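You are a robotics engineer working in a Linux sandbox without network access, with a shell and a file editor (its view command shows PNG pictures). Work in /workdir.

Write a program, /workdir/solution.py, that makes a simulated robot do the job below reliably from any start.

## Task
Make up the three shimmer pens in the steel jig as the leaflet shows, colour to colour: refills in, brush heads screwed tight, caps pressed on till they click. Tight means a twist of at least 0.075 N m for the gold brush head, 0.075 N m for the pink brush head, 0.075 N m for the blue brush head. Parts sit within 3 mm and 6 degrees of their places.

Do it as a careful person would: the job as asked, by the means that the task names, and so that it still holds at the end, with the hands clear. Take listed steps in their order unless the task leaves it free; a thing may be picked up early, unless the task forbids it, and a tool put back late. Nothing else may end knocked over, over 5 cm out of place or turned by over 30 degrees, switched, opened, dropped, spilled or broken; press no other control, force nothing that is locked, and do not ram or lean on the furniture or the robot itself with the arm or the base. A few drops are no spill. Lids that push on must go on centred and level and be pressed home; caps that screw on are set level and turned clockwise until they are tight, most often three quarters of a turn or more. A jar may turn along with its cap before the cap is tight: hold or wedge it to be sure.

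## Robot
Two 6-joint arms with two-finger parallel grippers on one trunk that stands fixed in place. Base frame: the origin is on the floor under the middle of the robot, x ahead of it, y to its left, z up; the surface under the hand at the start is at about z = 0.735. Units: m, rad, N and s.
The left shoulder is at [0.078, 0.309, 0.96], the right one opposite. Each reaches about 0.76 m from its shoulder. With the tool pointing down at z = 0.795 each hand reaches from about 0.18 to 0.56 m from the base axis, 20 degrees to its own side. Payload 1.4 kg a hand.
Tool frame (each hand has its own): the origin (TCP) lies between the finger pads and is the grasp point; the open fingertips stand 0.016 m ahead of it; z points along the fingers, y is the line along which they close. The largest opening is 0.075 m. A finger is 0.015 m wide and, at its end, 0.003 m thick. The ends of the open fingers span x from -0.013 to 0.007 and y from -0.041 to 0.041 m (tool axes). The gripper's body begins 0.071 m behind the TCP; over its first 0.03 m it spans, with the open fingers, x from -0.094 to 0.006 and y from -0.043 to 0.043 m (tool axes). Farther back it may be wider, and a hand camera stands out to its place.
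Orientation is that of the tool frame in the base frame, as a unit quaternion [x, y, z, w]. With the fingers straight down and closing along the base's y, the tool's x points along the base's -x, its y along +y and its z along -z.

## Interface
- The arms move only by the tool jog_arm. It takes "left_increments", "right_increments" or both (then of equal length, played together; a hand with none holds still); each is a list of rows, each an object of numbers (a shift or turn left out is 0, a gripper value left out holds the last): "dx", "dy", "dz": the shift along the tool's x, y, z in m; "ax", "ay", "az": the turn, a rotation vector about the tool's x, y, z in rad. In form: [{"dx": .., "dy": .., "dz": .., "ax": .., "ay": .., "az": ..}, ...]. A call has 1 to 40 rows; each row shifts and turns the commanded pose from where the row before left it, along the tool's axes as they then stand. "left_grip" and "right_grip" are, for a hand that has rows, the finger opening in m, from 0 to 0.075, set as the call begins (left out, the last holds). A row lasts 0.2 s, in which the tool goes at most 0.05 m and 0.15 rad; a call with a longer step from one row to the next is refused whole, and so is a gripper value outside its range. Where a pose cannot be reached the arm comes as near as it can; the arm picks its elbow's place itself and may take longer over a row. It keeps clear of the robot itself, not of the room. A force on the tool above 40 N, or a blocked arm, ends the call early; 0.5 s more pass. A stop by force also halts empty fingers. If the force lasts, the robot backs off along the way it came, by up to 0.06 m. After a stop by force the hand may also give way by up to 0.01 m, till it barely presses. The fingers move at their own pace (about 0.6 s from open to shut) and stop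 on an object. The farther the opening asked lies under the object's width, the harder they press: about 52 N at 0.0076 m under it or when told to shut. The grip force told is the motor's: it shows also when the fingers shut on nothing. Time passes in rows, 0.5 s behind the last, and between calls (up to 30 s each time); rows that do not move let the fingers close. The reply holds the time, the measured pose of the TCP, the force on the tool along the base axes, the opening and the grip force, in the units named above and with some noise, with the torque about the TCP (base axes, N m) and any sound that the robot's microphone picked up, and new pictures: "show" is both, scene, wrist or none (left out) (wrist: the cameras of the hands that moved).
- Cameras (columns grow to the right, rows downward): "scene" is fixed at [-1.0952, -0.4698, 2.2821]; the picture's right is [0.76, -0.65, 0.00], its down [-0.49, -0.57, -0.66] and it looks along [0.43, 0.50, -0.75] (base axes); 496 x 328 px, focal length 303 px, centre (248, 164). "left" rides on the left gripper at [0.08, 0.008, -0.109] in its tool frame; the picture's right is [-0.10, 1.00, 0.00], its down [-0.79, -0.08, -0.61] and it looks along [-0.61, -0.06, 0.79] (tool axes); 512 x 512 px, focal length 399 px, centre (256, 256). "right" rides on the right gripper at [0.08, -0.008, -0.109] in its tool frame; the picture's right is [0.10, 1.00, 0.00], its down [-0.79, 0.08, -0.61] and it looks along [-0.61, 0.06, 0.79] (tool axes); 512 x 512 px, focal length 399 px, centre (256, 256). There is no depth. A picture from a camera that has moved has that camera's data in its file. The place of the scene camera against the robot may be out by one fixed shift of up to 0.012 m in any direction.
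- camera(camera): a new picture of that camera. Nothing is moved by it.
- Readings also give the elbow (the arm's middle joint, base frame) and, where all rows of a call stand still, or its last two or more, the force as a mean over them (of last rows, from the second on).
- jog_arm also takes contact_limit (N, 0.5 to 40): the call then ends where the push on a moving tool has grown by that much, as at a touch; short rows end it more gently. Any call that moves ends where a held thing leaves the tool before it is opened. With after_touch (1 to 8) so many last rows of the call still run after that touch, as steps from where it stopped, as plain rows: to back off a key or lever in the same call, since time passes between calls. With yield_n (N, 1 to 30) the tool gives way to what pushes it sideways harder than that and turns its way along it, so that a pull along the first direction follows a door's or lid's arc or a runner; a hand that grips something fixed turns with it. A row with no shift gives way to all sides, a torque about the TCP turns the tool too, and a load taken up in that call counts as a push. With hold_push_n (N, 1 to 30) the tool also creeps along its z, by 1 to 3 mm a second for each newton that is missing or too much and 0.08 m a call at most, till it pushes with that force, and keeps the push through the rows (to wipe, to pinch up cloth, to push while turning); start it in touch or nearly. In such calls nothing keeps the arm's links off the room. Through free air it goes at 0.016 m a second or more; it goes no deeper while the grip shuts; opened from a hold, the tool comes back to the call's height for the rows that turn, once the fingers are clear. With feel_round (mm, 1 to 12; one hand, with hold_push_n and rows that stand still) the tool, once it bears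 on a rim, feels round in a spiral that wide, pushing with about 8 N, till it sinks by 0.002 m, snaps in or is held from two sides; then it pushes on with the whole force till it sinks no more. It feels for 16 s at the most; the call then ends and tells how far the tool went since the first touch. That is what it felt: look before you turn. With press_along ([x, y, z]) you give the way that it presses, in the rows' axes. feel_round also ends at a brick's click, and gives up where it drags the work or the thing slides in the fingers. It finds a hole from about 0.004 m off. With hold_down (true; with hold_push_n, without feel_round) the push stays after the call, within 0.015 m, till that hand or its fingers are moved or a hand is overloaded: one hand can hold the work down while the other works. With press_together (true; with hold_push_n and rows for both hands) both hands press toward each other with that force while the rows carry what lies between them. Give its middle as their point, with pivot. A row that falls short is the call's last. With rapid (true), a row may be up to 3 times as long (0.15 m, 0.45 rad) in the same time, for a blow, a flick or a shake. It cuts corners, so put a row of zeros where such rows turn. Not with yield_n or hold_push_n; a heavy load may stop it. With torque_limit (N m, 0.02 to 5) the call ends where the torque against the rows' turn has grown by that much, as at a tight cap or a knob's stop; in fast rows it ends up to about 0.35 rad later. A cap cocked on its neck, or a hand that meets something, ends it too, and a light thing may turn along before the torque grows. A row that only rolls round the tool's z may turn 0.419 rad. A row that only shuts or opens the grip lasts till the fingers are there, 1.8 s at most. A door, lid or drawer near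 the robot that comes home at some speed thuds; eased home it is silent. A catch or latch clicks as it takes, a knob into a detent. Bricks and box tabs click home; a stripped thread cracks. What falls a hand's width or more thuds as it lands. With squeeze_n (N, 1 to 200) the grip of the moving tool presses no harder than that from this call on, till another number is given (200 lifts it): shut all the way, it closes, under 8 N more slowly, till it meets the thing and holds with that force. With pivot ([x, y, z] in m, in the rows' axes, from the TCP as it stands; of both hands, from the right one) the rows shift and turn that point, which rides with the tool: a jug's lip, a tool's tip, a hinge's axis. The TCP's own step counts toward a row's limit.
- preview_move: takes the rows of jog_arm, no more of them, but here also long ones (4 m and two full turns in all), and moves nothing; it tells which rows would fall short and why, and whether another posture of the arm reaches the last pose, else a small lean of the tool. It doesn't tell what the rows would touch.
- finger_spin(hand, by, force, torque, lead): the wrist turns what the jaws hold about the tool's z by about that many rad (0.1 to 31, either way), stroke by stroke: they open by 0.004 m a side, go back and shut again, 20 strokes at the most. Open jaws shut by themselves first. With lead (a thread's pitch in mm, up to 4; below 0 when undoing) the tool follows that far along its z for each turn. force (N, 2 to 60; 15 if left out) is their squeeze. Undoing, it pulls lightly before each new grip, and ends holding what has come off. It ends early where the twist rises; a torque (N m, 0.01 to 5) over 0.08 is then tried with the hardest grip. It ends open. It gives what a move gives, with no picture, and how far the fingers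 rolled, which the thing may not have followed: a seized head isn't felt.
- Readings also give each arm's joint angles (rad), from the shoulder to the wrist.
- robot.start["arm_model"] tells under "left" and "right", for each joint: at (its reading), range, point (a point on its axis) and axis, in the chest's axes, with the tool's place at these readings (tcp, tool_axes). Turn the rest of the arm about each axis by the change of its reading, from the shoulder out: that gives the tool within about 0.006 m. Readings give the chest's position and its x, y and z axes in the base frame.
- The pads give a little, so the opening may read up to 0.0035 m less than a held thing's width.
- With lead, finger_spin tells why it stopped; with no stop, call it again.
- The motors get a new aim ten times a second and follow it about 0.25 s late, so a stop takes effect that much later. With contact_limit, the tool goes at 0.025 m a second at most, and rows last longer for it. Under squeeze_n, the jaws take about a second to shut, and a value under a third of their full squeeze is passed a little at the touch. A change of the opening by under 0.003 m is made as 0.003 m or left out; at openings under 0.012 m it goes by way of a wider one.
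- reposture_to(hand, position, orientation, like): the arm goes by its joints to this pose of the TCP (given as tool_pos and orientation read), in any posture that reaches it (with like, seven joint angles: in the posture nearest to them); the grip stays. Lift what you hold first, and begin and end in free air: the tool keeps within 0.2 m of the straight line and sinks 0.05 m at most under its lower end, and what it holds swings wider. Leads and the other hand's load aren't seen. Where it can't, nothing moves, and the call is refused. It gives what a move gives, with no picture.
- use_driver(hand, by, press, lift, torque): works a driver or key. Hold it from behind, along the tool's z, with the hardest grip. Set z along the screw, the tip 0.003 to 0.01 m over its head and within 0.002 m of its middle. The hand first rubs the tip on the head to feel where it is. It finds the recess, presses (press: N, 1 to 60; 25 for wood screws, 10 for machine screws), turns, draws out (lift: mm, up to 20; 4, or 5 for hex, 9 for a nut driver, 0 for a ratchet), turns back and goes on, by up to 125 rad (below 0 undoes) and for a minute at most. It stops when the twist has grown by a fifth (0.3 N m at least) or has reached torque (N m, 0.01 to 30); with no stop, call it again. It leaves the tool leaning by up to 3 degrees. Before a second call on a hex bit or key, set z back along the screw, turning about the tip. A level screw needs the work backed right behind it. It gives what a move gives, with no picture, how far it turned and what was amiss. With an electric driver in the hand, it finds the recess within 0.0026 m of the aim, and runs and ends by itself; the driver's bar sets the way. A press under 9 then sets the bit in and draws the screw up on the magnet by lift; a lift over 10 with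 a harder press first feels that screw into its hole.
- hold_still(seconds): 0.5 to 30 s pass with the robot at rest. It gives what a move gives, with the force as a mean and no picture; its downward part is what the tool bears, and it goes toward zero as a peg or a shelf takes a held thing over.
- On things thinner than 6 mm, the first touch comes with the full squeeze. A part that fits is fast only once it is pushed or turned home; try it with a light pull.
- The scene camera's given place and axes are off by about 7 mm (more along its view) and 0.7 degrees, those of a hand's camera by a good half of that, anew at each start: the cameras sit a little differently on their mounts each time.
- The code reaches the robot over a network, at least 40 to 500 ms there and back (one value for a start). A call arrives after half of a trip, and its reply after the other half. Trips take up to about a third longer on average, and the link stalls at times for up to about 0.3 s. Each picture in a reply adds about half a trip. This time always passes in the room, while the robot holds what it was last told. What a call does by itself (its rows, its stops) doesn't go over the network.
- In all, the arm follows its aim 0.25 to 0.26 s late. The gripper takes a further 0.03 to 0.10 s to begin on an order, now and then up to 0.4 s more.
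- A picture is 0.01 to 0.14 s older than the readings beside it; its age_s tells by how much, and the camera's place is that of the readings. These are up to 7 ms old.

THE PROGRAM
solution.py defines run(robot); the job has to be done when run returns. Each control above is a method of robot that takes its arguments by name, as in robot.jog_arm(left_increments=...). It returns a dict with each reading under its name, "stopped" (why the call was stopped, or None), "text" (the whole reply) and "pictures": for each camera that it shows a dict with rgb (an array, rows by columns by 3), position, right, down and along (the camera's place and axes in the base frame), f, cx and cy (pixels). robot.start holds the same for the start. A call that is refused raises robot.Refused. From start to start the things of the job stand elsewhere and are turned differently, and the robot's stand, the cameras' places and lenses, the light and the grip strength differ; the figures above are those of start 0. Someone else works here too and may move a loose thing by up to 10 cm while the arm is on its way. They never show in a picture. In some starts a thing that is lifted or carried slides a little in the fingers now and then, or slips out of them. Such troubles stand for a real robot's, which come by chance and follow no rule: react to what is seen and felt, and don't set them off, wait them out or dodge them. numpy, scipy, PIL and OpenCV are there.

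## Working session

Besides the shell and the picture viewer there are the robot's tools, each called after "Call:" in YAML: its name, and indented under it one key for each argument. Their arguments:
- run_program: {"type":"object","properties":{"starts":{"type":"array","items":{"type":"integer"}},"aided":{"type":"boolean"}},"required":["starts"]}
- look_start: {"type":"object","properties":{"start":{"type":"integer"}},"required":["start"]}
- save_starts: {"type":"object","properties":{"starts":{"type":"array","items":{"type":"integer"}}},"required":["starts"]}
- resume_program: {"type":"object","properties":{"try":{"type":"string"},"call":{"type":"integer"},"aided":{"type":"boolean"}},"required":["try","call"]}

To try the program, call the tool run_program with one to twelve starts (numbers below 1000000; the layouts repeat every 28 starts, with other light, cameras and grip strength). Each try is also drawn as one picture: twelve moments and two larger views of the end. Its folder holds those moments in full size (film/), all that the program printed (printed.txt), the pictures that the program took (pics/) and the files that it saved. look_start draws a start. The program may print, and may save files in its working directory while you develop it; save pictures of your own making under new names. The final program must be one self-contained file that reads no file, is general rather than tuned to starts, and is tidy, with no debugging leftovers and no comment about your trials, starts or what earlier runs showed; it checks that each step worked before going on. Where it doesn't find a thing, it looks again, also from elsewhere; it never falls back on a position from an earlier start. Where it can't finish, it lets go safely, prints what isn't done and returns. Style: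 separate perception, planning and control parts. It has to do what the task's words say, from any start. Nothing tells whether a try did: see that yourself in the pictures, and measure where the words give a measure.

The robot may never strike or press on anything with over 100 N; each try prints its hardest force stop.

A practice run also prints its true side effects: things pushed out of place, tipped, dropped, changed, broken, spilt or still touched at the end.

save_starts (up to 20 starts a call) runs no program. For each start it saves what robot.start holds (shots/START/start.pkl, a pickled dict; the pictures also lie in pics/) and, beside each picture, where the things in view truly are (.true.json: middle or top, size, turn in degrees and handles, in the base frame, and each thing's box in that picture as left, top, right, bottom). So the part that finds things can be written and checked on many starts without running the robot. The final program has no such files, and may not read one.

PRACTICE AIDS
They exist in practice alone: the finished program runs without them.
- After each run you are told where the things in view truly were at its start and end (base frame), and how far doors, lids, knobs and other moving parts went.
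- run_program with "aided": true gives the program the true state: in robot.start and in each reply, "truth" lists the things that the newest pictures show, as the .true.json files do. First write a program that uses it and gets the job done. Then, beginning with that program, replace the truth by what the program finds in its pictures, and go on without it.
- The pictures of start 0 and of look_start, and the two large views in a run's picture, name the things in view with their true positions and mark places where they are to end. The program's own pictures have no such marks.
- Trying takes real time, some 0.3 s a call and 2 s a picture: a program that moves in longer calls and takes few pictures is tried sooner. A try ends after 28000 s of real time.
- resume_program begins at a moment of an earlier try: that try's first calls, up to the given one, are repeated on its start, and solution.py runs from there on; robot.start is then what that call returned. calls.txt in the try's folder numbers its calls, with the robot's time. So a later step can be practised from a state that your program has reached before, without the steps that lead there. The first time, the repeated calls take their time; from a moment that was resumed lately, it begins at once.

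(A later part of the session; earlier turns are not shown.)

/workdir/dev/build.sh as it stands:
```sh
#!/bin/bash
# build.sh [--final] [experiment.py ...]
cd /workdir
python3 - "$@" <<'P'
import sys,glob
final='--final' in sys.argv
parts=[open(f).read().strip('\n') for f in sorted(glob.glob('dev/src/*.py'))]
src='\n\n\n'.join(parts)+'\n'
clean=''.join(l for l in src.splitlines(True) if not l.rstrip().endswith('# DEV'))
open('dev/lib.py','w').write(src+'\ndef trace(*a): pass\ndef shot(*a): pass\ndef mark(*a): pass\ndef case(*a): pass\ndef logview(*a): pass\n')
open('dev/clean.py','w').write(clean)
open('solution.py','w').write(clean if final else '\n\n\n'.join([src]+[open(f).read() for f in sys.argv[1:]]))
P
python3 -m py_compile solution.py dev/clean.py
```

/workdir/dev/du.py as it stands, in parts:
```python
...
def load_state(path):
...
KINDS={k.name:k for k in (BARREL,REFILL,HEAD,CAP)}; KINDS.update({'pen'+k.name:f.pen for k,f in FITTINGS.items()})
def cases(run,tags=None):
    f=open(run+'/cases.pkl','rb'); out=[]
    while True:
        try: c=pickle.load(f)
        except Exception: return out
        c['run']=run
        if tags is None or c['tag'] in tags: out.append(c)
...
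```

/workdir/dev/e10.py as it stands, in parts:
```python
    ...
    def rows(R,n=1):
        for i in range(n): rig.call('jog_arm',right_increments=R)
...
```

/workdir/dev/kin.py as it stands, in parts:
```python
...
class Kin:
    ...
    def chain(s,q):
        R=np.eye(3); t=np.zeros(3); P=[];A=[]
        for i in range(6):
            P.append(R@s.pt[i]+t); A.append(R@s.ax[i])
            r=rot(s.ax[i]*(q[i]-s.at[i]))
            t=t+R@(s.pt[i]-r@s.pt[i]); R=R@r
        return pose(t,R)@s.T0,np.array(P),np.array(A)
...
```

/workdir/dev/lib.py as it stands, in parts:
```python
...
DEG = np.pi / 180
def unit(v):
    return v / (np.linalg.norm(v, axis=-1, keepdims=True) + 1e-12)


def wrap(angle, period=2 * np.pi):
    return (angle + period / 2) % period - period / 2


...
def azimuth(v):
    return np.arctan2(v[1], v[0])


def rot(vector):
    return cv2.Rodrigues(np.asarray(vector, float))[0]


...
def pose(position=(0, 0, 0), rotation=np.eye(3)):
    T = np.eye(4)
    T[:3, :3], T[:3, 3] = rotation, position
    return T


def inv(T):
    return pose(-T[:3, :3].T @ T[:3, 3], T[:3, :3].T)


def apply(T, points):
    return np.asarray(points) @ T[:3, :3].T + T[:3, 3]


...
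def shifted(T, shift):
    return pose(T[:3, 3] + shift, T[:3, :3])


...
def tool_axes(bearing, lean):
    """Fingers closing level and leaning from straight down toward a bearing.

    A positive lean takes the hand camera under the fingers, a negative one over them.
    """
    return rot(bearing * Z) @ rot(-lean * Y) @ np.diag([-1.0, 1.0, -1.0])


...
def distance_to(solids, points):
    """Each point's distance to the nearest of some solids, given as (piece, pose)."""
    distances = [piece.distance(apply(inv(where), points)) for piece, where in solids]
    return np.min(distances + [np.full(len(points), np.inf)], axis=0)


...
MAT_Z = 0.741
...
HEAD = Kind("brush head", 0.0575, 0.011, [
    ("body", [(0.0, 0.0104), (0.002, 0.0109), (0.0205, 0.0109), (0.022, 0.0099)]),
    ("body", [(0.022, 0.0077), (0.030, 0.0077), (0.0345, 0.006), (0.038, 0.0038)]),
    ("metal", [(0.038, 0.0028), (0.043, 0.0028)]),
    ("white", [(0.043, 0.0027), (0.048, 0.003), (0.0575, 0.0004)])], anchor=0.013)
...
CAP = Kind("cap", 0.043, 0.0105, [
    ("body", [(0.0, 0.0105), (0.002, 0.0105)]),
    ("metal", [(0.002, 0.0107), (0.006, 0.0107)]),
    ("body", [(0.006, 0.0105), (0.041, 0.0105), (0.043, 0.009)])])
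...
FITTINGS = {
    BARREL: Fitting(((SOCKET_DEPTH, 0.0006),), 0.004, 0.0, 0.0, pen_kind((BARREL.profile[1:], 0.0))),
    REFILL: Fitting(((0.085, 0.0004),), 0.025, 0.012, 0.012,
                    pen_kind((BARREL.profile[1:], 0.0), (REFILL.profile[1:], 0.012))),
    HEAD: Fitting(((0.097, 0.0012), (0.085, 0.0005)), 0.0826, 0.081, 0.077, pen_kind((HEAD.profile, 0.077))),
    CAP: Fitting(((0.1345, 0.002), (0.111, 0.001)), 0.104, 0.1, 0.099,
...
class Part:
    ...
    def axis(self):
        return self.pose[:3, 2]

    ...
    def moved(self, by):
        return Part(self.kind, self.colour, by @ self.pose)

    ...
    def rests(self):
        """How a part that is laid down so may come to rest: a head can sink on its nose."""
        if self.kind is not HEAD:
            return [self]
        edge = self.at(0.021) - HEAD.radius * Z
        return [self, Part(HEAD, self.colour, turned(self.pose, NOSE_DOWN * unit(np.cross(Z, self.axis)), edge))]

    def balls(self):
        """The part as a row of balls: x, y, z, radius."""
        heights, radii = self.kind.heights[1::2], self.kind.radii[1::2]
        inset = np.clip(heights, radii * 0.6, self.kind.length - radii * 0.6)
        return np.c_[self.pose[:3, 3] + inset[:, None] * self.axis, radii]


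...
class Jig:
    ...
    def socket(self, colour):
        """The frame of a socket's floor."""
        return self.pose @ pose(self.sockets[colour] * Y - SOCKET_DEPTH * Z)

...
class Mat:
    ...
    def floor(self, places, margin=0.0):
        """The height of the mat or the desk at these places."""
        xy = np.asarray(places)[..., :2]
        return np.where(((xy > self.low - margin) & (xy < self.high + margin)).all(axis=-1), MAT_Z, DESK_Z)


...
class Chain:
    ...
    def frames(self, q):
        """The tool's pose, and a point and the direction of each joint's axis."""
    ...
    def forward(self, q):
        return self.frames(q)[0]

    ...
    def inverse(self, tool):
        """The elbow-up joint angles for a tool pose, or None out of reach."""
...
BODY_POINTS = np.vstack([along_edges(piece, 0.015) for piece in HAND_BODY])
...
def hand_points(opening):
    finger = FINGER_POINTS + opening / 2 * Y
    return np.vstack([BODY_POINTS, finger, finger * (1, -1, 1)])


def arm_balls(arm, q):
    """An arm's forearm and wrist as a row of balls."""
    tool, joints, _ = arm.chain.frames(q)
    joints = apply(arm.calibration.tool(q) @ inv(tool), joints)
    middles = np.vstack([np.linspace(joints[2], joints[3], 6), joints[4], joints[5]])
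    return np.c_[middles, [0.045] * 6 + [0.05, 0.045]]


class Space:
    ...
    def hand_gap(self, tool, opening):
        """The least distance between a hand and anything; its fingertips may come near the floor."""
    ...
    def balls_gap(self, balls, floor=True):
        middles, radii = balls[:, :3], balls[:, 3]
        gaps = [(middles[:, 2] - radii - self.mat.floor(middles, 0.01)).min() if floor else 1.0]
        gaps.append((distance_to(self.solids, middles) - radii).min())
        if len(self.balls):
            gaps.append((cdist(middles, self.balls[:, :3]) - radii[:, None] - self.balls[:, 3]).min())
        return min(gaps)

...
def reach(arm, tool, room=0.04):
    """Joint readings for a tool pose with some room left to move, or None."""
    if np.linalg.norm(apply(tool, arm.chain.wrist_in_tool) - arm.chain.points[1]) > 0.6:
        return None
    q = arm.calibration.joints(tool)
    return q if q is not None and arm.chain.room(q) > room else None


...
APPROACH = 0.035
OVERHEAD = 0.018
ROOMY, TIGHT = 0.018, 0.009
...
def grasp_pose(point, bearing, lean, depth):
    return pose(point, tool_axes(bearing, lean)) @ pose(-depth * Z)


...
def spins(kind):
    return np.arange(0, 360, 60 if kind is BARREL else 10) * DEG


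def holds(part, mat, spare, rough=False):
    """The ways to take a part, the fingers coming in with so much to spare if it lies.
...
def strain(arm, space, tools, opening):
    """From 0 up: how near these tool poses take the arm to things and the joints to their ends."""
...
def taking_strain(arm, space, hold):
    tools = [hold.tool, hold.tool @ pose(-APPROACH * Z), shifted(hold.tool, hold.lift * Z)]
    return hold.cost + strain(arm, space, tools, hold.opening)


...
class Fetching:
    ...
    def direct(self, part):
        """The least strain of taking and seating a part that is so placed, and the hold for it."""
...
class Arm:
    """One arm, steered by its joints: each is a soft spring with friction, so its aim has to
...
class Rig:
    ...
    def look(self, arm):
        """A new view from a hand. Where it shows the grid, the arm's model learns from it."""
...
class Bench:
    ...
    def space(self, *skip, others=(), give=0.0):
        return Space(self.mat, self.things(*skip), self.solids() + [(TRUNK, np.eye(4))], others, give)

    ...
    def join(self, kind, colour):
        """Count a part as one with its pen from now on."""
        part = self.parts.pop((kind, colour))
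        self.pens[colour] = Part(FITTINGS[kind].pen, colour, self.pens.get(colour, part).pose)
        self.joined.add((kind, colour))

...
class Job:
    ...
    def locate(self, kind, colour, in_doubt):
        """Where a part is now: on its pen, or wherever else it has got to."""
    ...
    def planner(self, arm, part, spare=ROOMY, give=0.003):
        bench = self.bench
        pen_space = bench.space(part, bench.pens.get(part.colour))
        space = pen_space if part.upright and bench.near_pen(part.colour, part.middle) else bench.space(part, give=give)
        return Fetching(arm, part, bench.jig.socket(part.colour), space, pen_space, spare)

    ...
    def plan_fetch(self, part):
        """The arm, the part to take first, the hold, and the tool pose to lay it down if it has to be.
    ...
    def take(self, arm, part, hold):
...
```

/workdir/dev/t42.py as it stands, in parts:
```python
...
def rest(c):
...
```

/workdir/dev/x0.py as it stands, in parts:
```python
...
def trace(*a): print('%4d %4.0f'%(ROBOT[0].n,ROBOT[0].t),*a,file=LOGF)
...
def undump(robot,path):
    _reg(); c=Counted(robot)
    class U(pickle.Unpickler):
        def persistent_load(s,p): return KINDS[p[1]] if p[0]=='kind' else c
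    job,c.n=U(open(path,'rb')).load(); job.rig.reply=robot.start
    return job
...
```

View /tmp/m.png

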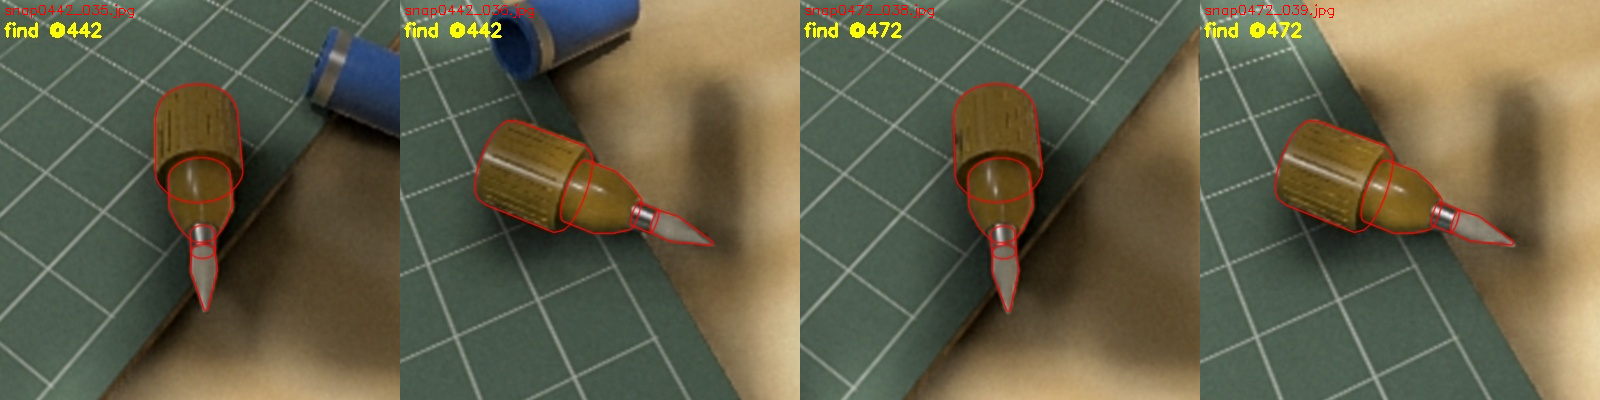

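```bash
cd /workdir/dev && cat > t60.py <<'E'
from du import *
import time
job=load_state('/workdir/runs/038_start58/state_head_gold.pkl'); b=job.bench
part=b.parts[HEAD,'gold']
arm=job.rig.right
pl=job.planner(arm,part)
opts=[(taking_strain(arm,pl.space,h),h) for h in holds(part,b.mat,ROOMY,rough=True)]
good=sorted([(c,h) for c,h in opts if c<np.inf],key=lambda o:o[0])
self=pl
for c,h in good[:40:5]:
    load,opening=h.load,h.opening
    mat, foot = self.space.mat, self.arm.chain.points[0]
    places = np.array(list(itertools.product(*map(np.arange, mat.low + 0.022, mat.high - 0.03, (0.02, 0.02)))))
    places = np.c_[places, np.full(len(places), MAT_Z + load.kind.radius)]
    spare = np.array([self.space.balls_gap(np.r_[place, 0.0][None], False) for place in places])
    distance = np.linalg.norm((places - foot)[:, :2], axis=1)
    order = np.argsort(distance + 0.1 * np.linalg.norm(places - self.part.middle, axis=1) - np.minimum(spare, 0.07))
    lean = 20 * DEG if abs(load.axis[1]) > 0.7 else -wrap(np.arctan2(load.axis[2], load.axis[0]) + 0.2, np.pi) + 0.2
    n=np.zeros(5,int)
    P=[places[i] for i in order if spare[i] > 0.03 and distance[i] < 0.48][:40]
    for place in P:
        for turn in range(-100, 101, 25):
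            tool = pose(rotation=tool_axes(azimuth(place - foot) + turn * DEG, np.clip(lean, -32 * DEG, 52 * DEG)))
            tool = shifted(tool, place - apply(tool, load.middle))
            lowest = min(load.moved(tool).bottom, apply(tool, hand_points(opening))[:, 2].min() - 0.001)
            tool = shifted(tool, (MAT_Z + 0.0005 - lowest) * Z)
            laid = load.moved(tool); n[0]+=1
            if self.space.balls_gap(laid.balls(), False) > 0.018 and mat.floor(laid.balls(), -0.014).min() == MAT_Z:
                n[1]+=1
                cost = strain(self.arm, self.space, [tool, tool @ pose(-APPROACH * Z)], opening)
                if cost<np.inf:
                    n[2]+=1
                    r=[self.direct(rest)[0] for rest in laid.rests()]
                    n[3]+=r[0]<np.inf; n[4]+=r[1]<np.inf
                    if c==good[0][0] and abs(turn)==100: print(place*1e3,turn,r,laid.axis)
    print('%.2f'%c,'hold lean %.0f'%(h.lean/DEG),'lay lean %.0f'%(lean/DEG),load.axis,n,self.placing)
E
OMP_NUM_THREADS=1 python3 t60.py 2>&1 | cut -c1-330 | head -70
```

```text
[ 396. -168.  752.] -100 [np.float64(2.361930114631916), inf] [-0.2   0.98 -0.  ]
[ 396. -188.  752.] -100 [np.float64(1.920533054100963), inf] [-0.15  0.99 -0.  ]
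[ 396. -148.  752.] -100 [inf, inf] [-0.25  0.97 -0.  ]
[ 416. -168.  752.] -100 [np.float64(2.631694563552646), inf] [-0.18  0.98 -0.  ]
[ 416. -168.  752.] 100 [np.float64(2.300625307748139), inf] [ 0.51 -0.86 -0.  ]
[ 416. -188.  752.] -100 [np.float64(2.255051824970264), inf] [-0.13  0.99 -0.  ]
[ 416. -188.  752.] 100 [np.float64(2.244670177575588), inf] [ 0.46 -0.89 -0.  ]
[ 416. -148.  752.] -100 [np.float64(2.134974704362522), inf] [-0.23  0.97 -0.  ]
[ 416. -148.  752.] 100 [np.float64(1.92634559389346), inf] [ 0.55 -0.84 -0.  ]
[ 396. -128.  752.] -100 [inf, inf] [-0.29  0.96 -0.  ]
[ 416. -208.  752.] 100 [np.float64(2.594967874006586), inf] [ 0.41 -0.91 -0.  ]
[ 436. -188.  752.] -100 [inf, inf] [-0.11  0.99 -0.  ]
[ 436. -188.  752.] 100 [np.float64(1.9005055622363272), inf] [ 0.45 -0.89 -0.  ]
[ 436. -168.  752.] -100 [inf, inf] [-0.16  0.99 -0.  ]
[ 436. -168.  752.] 100 [np.float64(1.6959709322381205), inf] [ 0.49 -0.87 -0.  ]
[ 416. -128.  752.] -100 [np.float64(2.299211394578391), inf] [-0.27  0.96 -0.  ]
[ 416. -128.  752.] 100 [np.float64(1.6294296395887025), inf] [ 0.58 -0.81 -0.  ]
[ 436. -148.  752.] -100 [inf, inf] [-0.21  0.98 -0.  ]
[ 436. -148.  752.] 100 [np.float64(1.6680838210058955), inf] [ 0.53 -0.85 -0.  ]
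[ 436. -208.  752.] 100 [np.float64(2.5400614677184956), inf] [ 0.4  -0.92 -0.  ]
[ 456. -188.  752.] -100 [inf, inf] [-0.1   0.99 -0.  ]
[ 456. -188.  752.] 100 [np.float64(1.7384933250548151), inf] [ 0.44 -0.9  -0.  ]
[ 456. -208.  752.] -100 [np.float64(2.2551758802262207), inf] [-0.05  1.   -0.  ]
[ 456. -208.  752.] 100 [np.float64(1.6503426969956574), inf] [ 0.39 -0.92 -0.  ]
[ 456. -168.  752.] -100 [inf, inf] [-0.15  0.99 -0.  ]
[ 456. -168.  752.] 100 [np.float64(1.7388206879006582), inf] [ 0.48 -0.88 -0.  ]
[ 476. -208.  752.] -100 [np.float64(1.9535604669475963), inf] [-0.04  1.   -0.  ]
[ 476. -208.  752.] 100 [np.float64(1.9278345498420006), inf] [ 0.38 -0.92 -0.  ]
[ 456. -228.  752.] -100 [np.float64(1.8602050435258901), inf] [-0.01  1.   -0.  ]
[ 456. -228.  752.] 100 [np.float64(1.630430685696318), inf] [ 0.35 -0.94 -0.  ]
[ 476. -228.  752.] -100 [np.float64(1.735079538334663), inf] [ 0.  1. -0.]
[ 476. -228.  752.] 100 [np.float64(1.7960890666106444), inf] [ 0.34 -0.94 -0.  ]
[ 456. -248.  752.] 100 [np.float64(1.990894925014321), inf] [ 0.3  -0.95 -0.  ]
[ 476. -248.  752.] -100 [np.float64(1.7349731874073357), inf] [ 0.05  1.   -0.  ]
[ 476. -248.  752.] 100 [np.float64(1.7388608188893322), inf] [ 0.29 -0.96 -0.  ]
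[ 436. -128.  752.] -100 [inf, inf] [-0.25  0.97 -0.  ]
[ 436. -128.  752.] 100 [np.float64(1.7386021905248985), inf] [ 0.57 -0.82 -0.  ]
[ 456. -148.  752.] -100 [inf, inf] [-0.19  0.98 -0.  ]
[ 456. -148.  752.] 100 [np.float64(1.9144141584797891), inf] [ 0.52 -0.86 -0.  ]
[ 476. -268.  752.] -100 [np.float64(1.7349026289424196), inf] [ 0.1  1.  -0. ]
[ 476. -268.  752.] 100 [np.float64(1.7387415127582724), inf] [ 0.25 -0.97 -0.  ]
[ 496. -268.  752.] -100 [np.float64(2.006542053554538), inf] [ 0.1   0.99 -0.  ]
[ 496. -268.  752.] 100 [np.float64(2.058477517116797), inf] [ 0.25 -0.97 -0.  ]
[ 456. -268.  752.] 100 [inf, inf] [ 0.25 -0.97 -0.  ]
[ 476. -188.  752.] -100 [inf, inf] [-0.09  1.   -0.  ]
[ 476. -188.  752.] 100 [np.float64(1.9280915007123156), inf] [ 0.42 -0.91 -0.  ]
[ 496. -248.  752.] -100 [np.float64(2.0579396847824274), inf] [ 0.06  1.   -0.  ]
[ 496. -248.  752.] 100 [np.float64(2.150703498742429), inf] [ 0.29 -0.96 -0.  ]
[ 496. -228.  752.] -100 [np.float64(2.1480263883603556), inf] [ 0.01  1.   -0.  ]
[ 496. -228.  752.] 100 [np.float64(2.2823847373551125), inf] [ 0.33 -0.94 -0.  ]
[ 476. -168.  752.] -100 [inf, inf] [-0.13  0.99 -0.  ]
[ 476. -168.  752.] 100 [np.float64(2.1017471900625435), inf] [ 0.46 -0.89 -0.  ]
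[ 416. -108.  752.] -100 [inf, inf] [-0.31  0.95 -0.  ]
[ 416. -108.  752.] 100 [np.float64(1.6561140893040518), inf] [ 0.62 -0.78 -0.  ]
[ 496. -208.  752.] -100 [np.float64(2.2798830567712116), inf] [-0.03  1.   -0.  ]
[ 496. -208.  752.] 100 [np.float64(2.463736936032111), inf] [ 0.37 -0.93 -0.  ]
[ 456. -128.  752.] -100 [inf, inf] [-0.23  0.97 -0.  ]
[ 456. -128.  752.] 100 [np.float64(1.9465577818745134), inf] [ 0.55 -0.83 -0.  ]
0.43 hold lean -80 lay lean 10 [ 0.99 -0.   -0.17] [360 264 251  98   0] {31: np.float64(1.1617662686819492), 33: np.float64(1.3803525387996352), 35: np.float64(inf), 37: np.float64(inf), 39: np.float64(inf), 27: np.float64(0.9713079597604084), 29: np.float64(1.0252353478271419)}
0.73 hold lean -64 lay lean 26 [ 0.9  -0.   -0.43] [360 264 261 100   0] {31: np.float64(1.1617662686819492), 33: np.float64(1.3803525387996352), 35: np.float64(inf), 37: np.float64(inf), 39: np.float64(inf), 27: np.float64(0.9713079597604084), 29: np.float64(1.0252353478271419)}
1.11 hold lean -48 lay lean 42 [ 0.75 -0.   -0.66] [360 264 189  49   0] {31: np.float64(1.1617662686819492), 33: np.float64(1.3803525387996352), 35: np.float64(inf), 37: np.float64(inf), 39: np.float64(inf), 27: np.float64(0.9713079597604084), 29: np.float64(1.0252353478271419)}
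1.51 hold lean -76 lay lean 14 [ 0.97 -0.   -0.24] [360 264 250  99   0] {31: np.float64(1.1617662686819492), 33: np.float64(1.3803525387996352), 35: np.float64(inf), 37: np.float64(inf), 39: np.float64(inf), 27: np.float64(0.9713079597604084), 29: np.float64(1.0252353478271419)}
1.63 hold lean -88 lay lean 2 [ 1.   -0.   -0.03] [360 264 239  97   0] {31: np.float64(1.1617662686819492), 33: np.float64(1.3803525387996352), 35: np.float64(inf), 37: np.float64(inf), 39: np.float64(inf), 27: np.float64(0.9713079597604084), 29: np.float64(1.0252353478271419)}
1.82 hold lean -60 lay lean 30 [ 0.87 -0.   -0.49] [360 264 257  98   0] {31: np.float64(1.1617662686819492), 33: np.float64(1.3803525387996352), 35: np.float64(inf), 37: np.float64(inf), 39: np.float64(inf), 27: np.float64(0.9713079597604084), 29: np.float64(1.0252353478271419)}
2.01 hold lean -56 lay lean 34 [ 0.83 -0.   -0.55] [360 264 255  98   0] {31: np.float64(1.1617662686819492), 33: np.float64(1.3803525387996352), 35: np.float64(inf), 37: np.float64(inf), 39: np.float64(inf), 27: np.float64(0.9713079597604084), 29: np.float64(1.0252353478271419)}
2.21 hold lean -48 lay lean 42 [ 0.75 -0.   -0.66] [360 264 188  49   0] {31: np.float64(1.1617662686819492), 33: np.float64(1.3803525387996352), 35: np.float64(inf), 37: np.float64(inf), 39: np.float64(inf), 27: np.float64(0.9713079597604084), 29: np.float64(1.0252353478271419)}
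```

```bash
cd /workdir && grep -hE " (direct|relay) .* brush head" runs/03[238]_start*/trace.txt | awk '{print $3,$4,$7,$0}' | sed -E 's/^(\w+ \w+ \w+) +[0-9]+ +[0-9]+ \w+ \w+ brush head \w+/\1/' | grep -A1 "^relay" | grep "^direct" | sed -E 's/.*\] \[(.*)\] cost.*lean ([0-9]+).*/\1 \2/' | awk '{print $3,$4}' | sort | uniq -c | sort -k2 -n | head -30; echo; grep -hE " direct gold brush head" runs/03[238]_start*/trace.txt | cut -c10-140 | head -40
```

```text
      1 -0.31 72
      1 -0.3 71
      1 -0.3 75
      1 -0.3 76
      2 -0.3 72
      1 -0.29 71
      2 -0.29 75
      1 -0.28 70
      1 -0.28 71
      1 -0.27 69
      1 -0.26 69
      2 -0.26 73
      1 -0.25 69
      1 -0.08 63
      1 -0.04 60
      2 -0.02 59
      1 -0.01 55
      1 -0.01 58
      1 -0.01 59
      1 -0. 58
      1 -0. 62
      2 0. 58
      1 0.01 53
      2 0.01 57
      3 0.01 58
      3 0.02 61
      4 0.02 53
      5 0.02 57
      1 0.03 52
      1 0.03 61

 direct gold brush head right [ 328.58 -317.24  743.72] [-0.11  0.94 -0.31] cost 0.00 lean 76 open 0.040 
 direct gold brush head right [ 474.5  -348.89  751.68] [ 0.71  0.71 -0.  ] cost 0.00 lean 62 open 0.040 
 direct gold brush head right [ 329.2  -228.71  743.14] [ 0.94 -0.18 -0.28] cost 0.00 lean 78 open 0.040 
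 direct gold brush head right [ 429.33 -193.75  751.88] [ 0.43 -0.9   0.03] cost 0.00 lean 64 open 0.040 
 direct gold brush head right [ 432.73 -238.52  749.63] [ 0.42 -0.86 -0.29] cost 0.00 lean 71 open 0.040 
 direct gold brush head right [ 558.12 -304.51  751.51] [ 0.19 -0.98  0.01] cost 0.00 lean 77 open 0.040 
 direct gold brush head right [ 451.74 -232.41  751.98] [ 0.4  -0.92  0.01] cost 0.00 lean 53 open 0.040 
 direct gold brush head right [ 350.32 -232.52  743.1 ] [ 0.95 -0.13 -0.28] cost 0.00 lean 74 open 0.040 
 direct gold brush head right [ 338.93 -221.74  742.93] [ 0.95 -0.13 -0.29] cost 0.00 lean 75 open 0.040 
 direct gold brush head right [ 420.37 -372.34  749.63] [-0.12 -0.96 -0.27] cost 0.00 lean 69 open 0.040 
 direct gold brush head right [ 403.57 -184.31  751.98] [-0.12  0.99 -0.02] cost 0.00 lean 59 open 0.040 
 direct gold brush head right [ 433.35 -268.33  751.58] [ 0.24 -0.97  0.03] cost 0.00 lean 52 open 0.040 
 direct gold brush head right [ 393.11 -128.96  752.27] [-0.29  0.96  0.01] cost 0.00 lean 58 open 0.040 
 direct gold brush head right [ 398.89 -269.58  752.06] [ 0.19  0.98 -0.01] cost 0.00 lean 59 open 0.040 
 direct gold brush head right [ 415.93 -202.52  749.54] [ 0.01  0.96 -0.26] cost 0.00 lean 73 open 0.040 
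 direct gold brush head right [ 456.32 -306.84  752.2 ] [ 0.2   0.98 -0.02] cost 0.00 lean 59 open 0.040 
 direct gold brush head right [ 455.14 -164.15  751.72] [ 0.14 -0.99  0.03] cost 0.00 lean 56 open 0.040 
 direct gold brush head right [ 396.92 -285.09  749.89] [ 0.13  0.95 -0.3 ] cost 0.00 lean 75 open 0.040 
 direct gold brush head right [ 416.63 -229.07  751.79] [-0.08 -1.    0.02] cost 0.00 lean 53 open 0.040 
 direct gold brush head right [ 413.65 -268.6   751.93] [ 0.25 -0.97  0.02] cost 0.00 lean 53 open 0.040 
 direct gold brush head right [ 320.41 -200.29  742.97] [ 0.82  0.5  -0.28] cost 0.00 lean 78 open 0.040 
 direct gold brush head right [ 415.83 -367.46  752.26] [-0.03 -1.    0.03] cost 0.00 lean 60 open 0.040 
 direct gold brush head right [ 417.52 -330.79  749.32] [-0.32 -0.91 -0.25] cost 0.00 lean 69 open 0.040 
 direct gold brush head right [ 395.52 -208.21  751.42] [-0.   -1.    0.01] cost 0.00 lean 57 open 0.040 
 direct gold brush head right [ 435.56 -230.24  751.4 ] [ 0.36 -0.93 -0.01] cost 0.00 lean 55 open 0.040 
 direct gold brush head right [ 416.11 -249.33  748.62] [ 0.22  0.93 -0.3 ] cost 0.00 lean 76 open 0.040 
 direct gold brush head right [ 491.51 -234.56  752.01] [-0.29  0.95  0.05] cost 0.00 lean 67 open 0.040 
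 direct gold brush head right [ 442.19 -405.06  751.75] [0.34 0.93 0.15] cost 0.00 lean 57 open 0.040 
 direct gold brush head right [ 414.34 -229.06  751.25] [ 0.01 -1.    0.03] cost 0.00 lean 60 open 0.040 
 direct gold brush head right [ 435.95 -260.29  745.59] [-0.37  0.93  0.04] cost 0.00 lean 60 open 0.040 
 direct gold brush head right [ 415.16 -209.31  752.03] [0.01 1.   0.  ] cost 0.00 lean 58 open 0.040 
 direct gold brush head right [ 395.38 -288.11  751.68] [ 0.19 -0.98  0.02] cost 0.00 lean 57 open 0.040 
```

```bash
cd /workdir/dev && cat > t61.py <<'E'
from du import *
job=load_state('/workdir/runs/038_start58/state_head_gold.pkl'); b=job.bench
part=b.parts[HEAD,'gold']
arm=job.rig.right
pl=job.planner(arm,part)
space=pl.pen_space; socket=pl.socket
for lean in (58,62,66,70,74,78):
    tool=grasp_pose(0.012*Z,0,lean*DEG,0.008); load=Part(HEAD,'gold',inv(tool))
    fitting=FITTINGS[HEAD]; lowest=fitting.rest; out=[]
    for spin in spins(HEAD):
        tool = socket @ pose(lowest * Z, rot(spin * Z)) @ inv(load.pose)
        if tool[:3, 2] @ unit((socket[:3, 3] - arm.chain.points[0]) * (1, 1, 0)) > -0.05:
            above = shifted(tool, (fitting.mouths[0][0] + OVERHEAD - lowest) * Z)
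            tools=[tool, above, tool @ pose(-APPROACH * Z)]
            qs=[reach(arm,t,0.05) for t in tools]
            if any(q is None for q in qs): continue
            out.append('%d:h%.0f/a%.0f'%(azimuth(tool[:3,2])/DEG,1e3*min(space.hand_gap(t,0.04) for t in tools),1e3*min(space.balls_gap(arm_balls(arm,q)) for q in qs)))
    print(lean,out)
E
OMP_NUM_THREADS=1 python3 t61.py
```

```text
58 ['0:h24/a4', '10:h22/a4', '20:h17/a10', '30:h10/a15', '39:h1/a16', '49:h-6/a21', '59:h-11/a29', '69:h-3/a30', '79:h-9/a19', '89:h-10/a30', '99:h-9/a32', '-9:h24/a-14']
62 ['0:h24/a-1', '10:h22/a3', '20:h16/a6', '30:h9/a11', '40:h1/a15', '49:h-7/a19', '59:h-13/a29', '69:h-3/a30', '79:h-8/a20', '89:h-10/a21', '99:h-8/a23', '-19:h23/a-28', '-9:h24/a-9']
66 ['0:h24/a-5', '10:h22/a-1', '20:h16/a1', '30:h9/a8', '40:h0/a12', '49:h-8/a18', '59:h-13/a27', '69:h-7/a24', '79:h-9/a15', '89:h-10/a12', '99:h-9/a15', '-19:h23/a-33', '-9:h24/a-8']
70 ['0:h24/a-8', '10:h22/a-5', '20:h16/a-2', '30:h9/a5', '40:h0/a8', '50:h-8/a19', '59:h-13/a24', '69:h-8/a18', '79:h-10/a7', '89:h-12/a3', '99:h-10/a7', '-19:h23/a-34', '-9:h25/a-11']
74 ['0:h24/a-10', '10:h22/a-9', '20:h16/a-4', '30:h8/a1', '40:h-0/a10', '50:h-8/a20', '60:h-16/a19', '70:h-11/a13', '80:h-13/a0', '89:h-14/a-5', '-9:h25/a-16']
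78 ['0:h20/a-11', '10:h14/a-9', '20:h14/a-5', '30:h8/a2', '40:h-0/a11', '50:h-10/a11', '60:h-18/a23', '70:h-14/a8', '80:h-17/a-7', '90:h-16/a-13', '-9:h14/a-24']
```

```bash
cd /workdir/dev && cat > t62.py <<'E'
from du import *
import re
for run in sorted(glob.glob('/workdir/runs/033_start*')+glob.glob('/workdir/runs/038_start*')):
    job=load_state(run+'/state_survey.pkl'); rows={}
    for c in cases(run,('sight',)):
        m=c['views'][0]; arm=job.rig.left if m['side']=='left' else job.rig.right
        pens=[Part(KINDS[t[0]],t[1],t[2]) for t in c['pens'] if t[1]!=c['part'][1]]
        if not pens: continue
        tool, joints, _ = arm.chain.frames(m['q'])
        joints = apply(m['camera']@inv(m['mount']) @ inv(tool), joints)
        B=np.c_[np.vstack([np.linspace(joints[2], joints[3], 6), joints[4], joints[5]]), [0.045] * 6 + [0.05, 0.045]]
        P=np.vstack([p.balls() for p in pens]); D=cdist(B[:,:3],P[:,:3])-B[:,3:]-P[:,3]
        g=D.min(); key=c['part'][:2]
        if g<rows.get(key,(1,))[0]: rows[key]=(g,D.min(axis=1).argmin(),c['call'])
    print(run[-11:],' '.join('%s-%s:%.0f(b%d@%d)'%(k[0][-4:],k[1],v[0]*1e3,v[1],v[2]) for k,v in rows.items() if v[0]<0.02))
E
OMP_NUM_THREADS=1 python3 t62.py; grep -n "leant" /workdir/runs/033_start52/*.txt | head
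```

```text
033_start28 
033_start29 
033_start30 
033_start42 
033_start48 
033_start49 
033_start50 
033_start51 
033_start52 
033_start53 
033_start54 
033_start55 
038_start56 
038_start57 
038_start58 
038_start59 
038_start61 
038_start62 
038_start63 
038_start64 
038_start65 
038_start67 
038_start77 
038_start80 
```

```bash
cd /workdir/dev && cat > t61.py <<'E'
from du import *
job=load_state('/workdir/runs/038_start58/state_'+sys.argv[1]+'.pkl'); b=job.bench
part=b.parts[HEAD,'gold']
arm=job.rig.right
pl=job.planner(arm,part)
space=pl.pen_space; socket=pl.socket
for lean in (58,70,78):
    tool=grasp_pose(0.012*Z,0,lean*DEG,0.008); load=Part(HEAD,'gold',inv(tool))
    fitting=FITTINGS[HEAD]; lowest=fitting.rest; out=[]
    for spin in spins(HEAD):
        tool = socket @ pose(lowest * Z, rot(spin * Z)) @ inv(load.pose)
        if -0.1<azimuth(tool[:3,2])<0.7:
            above = shifted(tool, (fitting.mouths[0][0] + OVERHEAD - lowest) * Z)
            tools=[tool, above, tool @ pose(-APPROACH * Z)]
            qs=[reach(arm,t,0.05) for t in tools]
            if any(q is None for q in qs): continue
            for q in qs:
                B=arm_balls(arm,q); g=[space.balls_gap(x[None]) for x in B]; i=np.argmin(g)
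                print(lean,'%d'%(azimuth(tool[:3,2])/DEG),i,'%.0f'%(g[i]*1e3),B[i]*1e3,'solids',[round(1e3*(distance_to([s],B[i:i+1,:3])[0]-B[i,3])) for s in space.solids])
E
OMP_NUM_THREADS=1 python3 t61.py fill_gold; sed -i 's/if v\[0\]<0.02/if v[0]<0.045/' t62.py;  OMP_NUM_THREADS=1 python3 t62.py
```

```text
58 0 1 4 [ 204.43  -94.89 1087.72   45.  ] solids [286, 293, 465, 272, 4]
58 0 1 8 [ 200.58  -98.95 1102.59   45.  ] solids [301, 297, 468, 287, 8]
58 0 1 13 [ 184.   -100.73 1107.86   45.  ] solids [306, 313, 485, 293, 13]
58 10 1 3 [ 201.96 -110.34 1098.26   45.  ] solids [296, 295, 467, 283, 3]
58 10 1 19 [ 196.86 -115.44 1113.59   45.  ] solids [312, 306, 472, 298, 19]
58 10 2 10 [ 210.31  -85.57 1098.48   45.  ] solids [296, 290, 459, 283, 10]
58 20 1 10 [ 202.74 -123.39 1105.06   45.  ] solids [303, 297, 466, 290, 10]
58 20 1 26 [ 196.63 -129.08 1120.64   45.  ] solids [319, 313, 472, 305, 26]
58 20 2 11 [ 211.23 -104.46 1103.01   45.  ] solids [301, 295, 458, 288, 11]
58 30 1 14 [ 206.29 -134.34 1109.25   45.  ] solids [307, 301, 463, 294, 14]
58 30 1 30 [ 199.42 -140.24 1124.95   45.  ] solids [323, 317, 470, 310, 30]
58 30 2 16 [ 215.97 -120.33 1105.81   45.  ] solids [304, 298, 453, 291, 16]
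58 39 1 16 [ 212.35 -143.24 1111.2    45.  ] solids [309, 303, 457, 296, 16]
58 39 1 32 [ 204.99 -149.   1126.97   45.  ] solids [325, 319, 464, 312, 32]
58 39 2 24 [ 224.31 -133.19 1107.22   45.  ] solids [305, 299, 445, 292, 24]
70 0 1 -8 [ 192.08  -96.19 1081.6    45.  ] solids [280, 305, 477, 266, -8]
70 0 1 4 [ 186.51 -102.78 1099.32   45.  ] solids [297, 311, 482, 284, 4]
70 0 2 -4 [ 196.11  -66.24 1072.48   45.  ] solids [270, 301, 473, 257, -4]
70 10 1 -5 [ 191.97 -111.61 1090.4    45.  ] solids [288, 305, 477, 275, -5]
70 10 1 13 [ 185.06 -119.21 1108.46   45.  ] solids [306, 312, 484, 293, 13]
70 10 2 -5 [ 195.15  -88.91 1078.12   45.  ] solids [276, 302, 474, 263, -5]
70 20 1 2 [ 194.93 -125.44 1096.54   45.  ] solids [295, 302, 474, 281, 2]
70 20 2 16 [ 215.74 -102.95 1087.05   45.  ] solids [285, 281, 453, 272, 16]
70 20 2 -2 [ 198.43 -109.04 1082.16   45.  ] solids [280, 299, 471, 267, -2]
70 30 1 6 [ 200.54 -137.74 1100.51   45.  ] solids [299, 297, 468, 285, 6]
70 30 2 21 [ 221.16 -117.6  1089.68   45.  ] solids [288, 282, 448, 274, 21]
70 30 2 5 [ 205.47 -126.72 1084.88   45.  ] solids [283, 292, 464, 270, 5]
70 40 1 8 [ 208.49 -148.39 1102.44   45.  ] solids [300, 294, 461, 287, 8]
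70 40 1 26 [ 198.65 -156.28 1120.95   45.  ] solids [319, 313, 470, 306, 26]
70 40 2 16 [ 216.   -141.78 1086.3    45.  ] solids [284, 281, 453, 271, 16]
78 0 1 -11 [ 189.04  -92.42 1068.64   45.  ] solids [267, 308, 480, 253, -11]
78 0 1 -6 [ 182.82 -100.21 1088.64   45.  ] solids [287, 314, 486, 273, -6]
78 0 1 -11 [ 168.45  -95.5  1083.68   45.  ] solids [282, 329, 501, 269, -11]
78 10 1 -9 [ 190.68 -107.45 1077.03   45.  ] solids [275, 307, 478, 262, -9]
78 10 1 2 [ 183.1  -116.18 1097.36   45.  ] solids [295, 314, 486, 282, 2]
78 10 2 -9 [ 191.17  -85.65 1056.67   45.  ] solids [255, 306, 478, 241, -9]
78 20 1 -5 [ 195.25 -121.65 1083.21   45.  ] solids [281, 302, 474, 268, -5]
78 20 1 9 [ 186.37 -130.88 1103.78   45.  ] solids [302, 311, 483, 289, 9]
78 20 2 -4 [ 196.33 -106.16 1060.95   45.  ] solids [259, 301, 473, 246, -4]
78 30 1 2 [ 202.38 -134.86 1087.26   45.  ] solids [285, 295, 467, 272, 2]
78 30 1 13 [ 192.37 -144.11 1108.02   45.  ] solids [306, 305, 477, 293, 13]
78 30 2 5 [ 205.2  -124.9  1063.87   45.  ] solids [262, 292, 464, 249, 5]
78 40 1 12 [ 211.71 -146.77 1089.21   45.  ] solids [287, 286, 457, 274, 12]
78 40 1 15 [ 200.87 -155.58 1110.07   45.  ] solids [308, 302, 468, 295, 15]
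78 40 1 11 [ 194.96 -160.99 1106.11   45.  ] solids [304, 302, 474, 291, 11]
033_start28 
033_start29 
033_start30 
033_start42 
033_start48 
033_start49 
033_start50 
033_start51 
033_start52 
033_start53 
033_start54 
033_start55 
038_start56 
038_start57 
038_start58 
038_start59 
038_start61 
038_start62 
038_start63 
038_start64 
038_start65 
038_start67 
038_start77 
038_start80 
```

```bash
cd /workdir && sed -n 1112,1124p runs/038_start59/calls.txt | cut -c1-200; ls runs/038_start59 | grep -v snap; cd dev; cat > t63.py <<'E'
from du import *
for run in sorted(glob.glob('/workdir/runs/03[238]_start*')):
    job=load_state(run+'/state_survey.pkl'); out=[]
    for c in cases(run,('take',)):
        m=c['views'][0]; arm=job.rig.left if m['side']=='left' else job.rig.right
        q=arm.chain.inverse(arm.chain.forward(m['q'])@pose(APPROACH*Z))
        bend=np.nan if q is None else q[2]-arm.chain.rest[2]+np.angle(arm.chain.fore/arm.chain.upper)
        if not bend>0.75: out.append('%.2f@%d'%(bend,c['call']))
    print(run[-11:],out)
print(abs(arm.chain.upper),abs(arm.chain.fore))
E
OMP_NUM_THREADS=1 python3 t63.py
```

```text
1112 1756.2 s reposture_to
1113 1756.3 s camera
1114 1758.9 s jog_arm
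1115 1759.7 s jog_arm
1116 1760.7 s jog_arm
1117 1762.0 s jog_arm
1118 1763.2 s jog_arm
1119 1764.8 s jog_arm
1120 1765.6 s jog_arm
1121 1767.0 s jog_arm
1122 1767.8 s reposture_to
1123 1769.8 s jog_arm
1124 1770.6 s jog_arm
calls.txt
cases.pkl
film
film.png
pics
printed.txt
solution.py
state_cap_blue.pkl
state_cap_gold.pkl
state_cap_pink.pkl
state_fill_blue.pkl
state_fill_gold.pkl
state_fill_pink.pkl
state_head_blue.pkl
state_head_gold.pkl
state_head_pink.pkl
state_rrel_blue.pkl
state_rrel_gold.pkl
state_rrel_pink.pkl
state_survey.pkl
trace.txt
032_start10 ['0.74@1189']
032_start12 ['0.72@831', '0.56@1066', '0.72@1149', '0.66@1251']
032_start13 ['0.73@1151', '0.74@1179', '0.67@1317']
032_start14 []
032_start15 ['0.69@453']
032_start16 ['0.66@1126', '0.65@1243', '0.70@1368']
032_start17 ['0.62@585', '0.27@1188', '0.42@1394', '0.57@1406']
032_start18 ['0.62@1141']
032_start19 ['0.54@1058', '0.67@1143', '0.72@1232']
/032_start4 ['0.66@1358', '0.73@1486']
033_start28 []
033_start29 ['0.46@1015', '0.72@1203']
033_start30 ['0.72@411', '0.73@1179', '0.64@1426']
033_start42 ['0.64@1123']
033_start48 ['0.56@1342']
033_start49 []
033_start50 ['0.67@2445']
033_start51 ['0.71@975', '0.68@1184']
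033_start52 ['0.71@1306']
033_start53 ['0.73@375', '0.71@654', '0.71@1206']
033_start54 ['0.68@1119', '0.74@1147', '0.72@1354']
033_start55 ['0.67@1362', '0.74@1478', '0.75@1596']
038_start56 []
038_start57 ['0.52@1465', '0.72@1660']
038_start58 ['0.73@390', '0.72@446']
038_start59 ['0.72@398', '0.73@1113', '0.73@1136']
038_start61 ['0.67@1349', '0.68@1463', '0.62@1591']
038_start62 ['0.72@970', '0.70@1088']
038_start63 ['0.72@1009', '0.64@1122']
038_start64 ['0.63@1197']
038_start65 ['0.37@1053', '0.74@1257']
038_start67 ['0.58@877', '0.53@1344']
038_start77 ['0.71@1229', '0.73@1340']
038_start80 ['0.73@1393']
0.2640083705300977 0.25217259927967767
```

```bash
cd /workdir && cat > dev/e60.py <<'E'
_nudge=Arm.nudge
def nudge(self,gap,point,within):
    q=self.q; _nudge(self,gap,point,within); r=self.rig.reply
    tips=apply(self.tool,hand_points(self.opening)[len(BODY_POINTS):])
    trace('    nudge',gap*1e3,'moved',(self.q-q)*1e3,'kick',(self.kick[1]*1e3).round(),(self.kick[-1]*1e3).round(),'F',r[self.side+'_ft_force'],'tip z %.4f'%tips[:,2].min())
Arm.nudge=nudge
def run(robot):
    job=undump(robot,'/workdir/runs/038_start59/state_cap_gold.pkl')
    try:
        part=job.locate(CAP,'pink',False); arm,target,hold,laying=job.plan_fetch(part)
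        trace(hold.tool,hold.load.pose,hold.opening)
        job.take(arm,target,hold)
    except Trouble as t: trace('TROUBLE',t)
    job.rig.look(job.rig.right)
E
cat dev/x0.py dev/e60.py > dev/x1.py; dev/build.sh dev/x1.py
```

```text
(no output)
```

Call:
resume_program:
  try: "runs/038_start59"
  call: 1098

```text
start 59: the program ran to its end; ended at 1769 s after 23 calls; force stops 0; side effects: pen pink cap is still touched; picture: runs/039_start59/film.png
truly, at the start (base frame, m): gold pen barrel middle [0.47, 0.25, 0.783], turned -90.0 degrees; pink pen barrel middle [0.47, 0.195, 0.783], turned -90.0 degrees; pink shimmer refill middle [0.57, 0.305, 0.783], turned -90.0 degrees; blue pen barrel middle [0.47, 0.305, 0.783], turned -90.0 degrees; gold pen cap middle [0.517, -0.144, 0.752], turned -41.0 degrees; blue brush head middle [0.371, -0.249, 0.746], turned -121.0 degrees; blue t-shirt middle [0.391, -0.706, 0.765], its own corners (two of the hem, then the upper outer ends) [[0.359, -0.718, 0.744], [0.385, -0.724, 0.736], [0.45, -0.793, 0.736], [0.364, -0.607, 0.737]], the middle of its top edge [0.435, -0.69, 0.737], 21% lying open
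truly, at the end (base frame, m): gold pen barrel middle [0.505, 0.09, 0.791], turned -93.0 degrees; pink pen barrel middle [0.505, 0.03, 0.791], turned -96.0 degrees; blue pen barrel middle [0.505, -0.03, 0.791], turned -154.0 degrees; gold brush head middle [0.505, 0.09, 0.856], turned -138.0 degrees; gold pen cap middle [0.505, 0.09, 0.87], turned -133.0 degrees; pink brush head middle [0.505, 0.03, 0.856], turned -138.0 degrees; pink pen cap middle [0.656, -0.111, 0.777], turned -12.0 degrees; blue brush head middle [0.505, -0.03, 0.856], turned -142.0 degrees; blue pen cap middle [0.646, -0.173, 0.752], turned -52.0 degrees; green project board middle [0.555, 0.03, 0.749], turned -90.0 degrees; steel pen jig middle [0.505, 0.03, 0.756], turned -90.0 degrees; shimmer pen leaflet middle [0.834, 0.011, 0.868], turned -90.0 degrees
```

```bash
cd /workdir; cat runs/039_start59/trace.txt | cut -c1-260
```

```text
1109 1750 options pink [[(0.81, [641.0, -111.0]), (0.45, [639.0, -116.0])]]
1109 1750 [[-0.77  0.02  0.64  0.63]
 [ 0.02  1.   -0.01 -0.11]
 [-0.64  0.   -0.77  0.76]
 [ 0.    0.    0.    1.  ]] [[-0.91 -0.42 -0.    0.  ]
 [ 0.    0.01 -1.    0.02]
 [ 0.42 -0.91 -0.01  0.01]
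 [ 0.    0.    0.    1.  ]] 0.06493643744257656
1113 1757  pre True support 0.90 presence 0.66 [  0.05  -0.07   0.01   0.6   -0.16 -12.39]
1115 1760  slid [ 2.13 -2.47 -1.02  2.81  0.94 -0.65]
1116 1761     nudge [ 2.13 -2.47 -1.02  2.81  0.94 -0.65] moved [ 0.3  -0.66  6.35 -9.33  9.78 -1.69] kick [ 0. -0. -0.  0.  2.  0.] [ 0.  0.  0. -4. -0. -1.] F [5.2, 2.5, -1.0] tip z 0.7441
1117 1762     nudge [ 1.4  -0.48 -0.5  11.04  7.36  5.26] moved [-0.09 -0.33  1.17 -1.01  4.83 -0.86] kick [ 0. -0. -0.  0.  2.  0.] [ 0.  0.  0. -1. -0. -1.] F [3.0, 0.5, -0.3] tip z 0.7440
1117 1762  settled [ 1.22  0.5  -0.49 14.38  8.58  7.6 ]
1118 1765  width 0.0451
```

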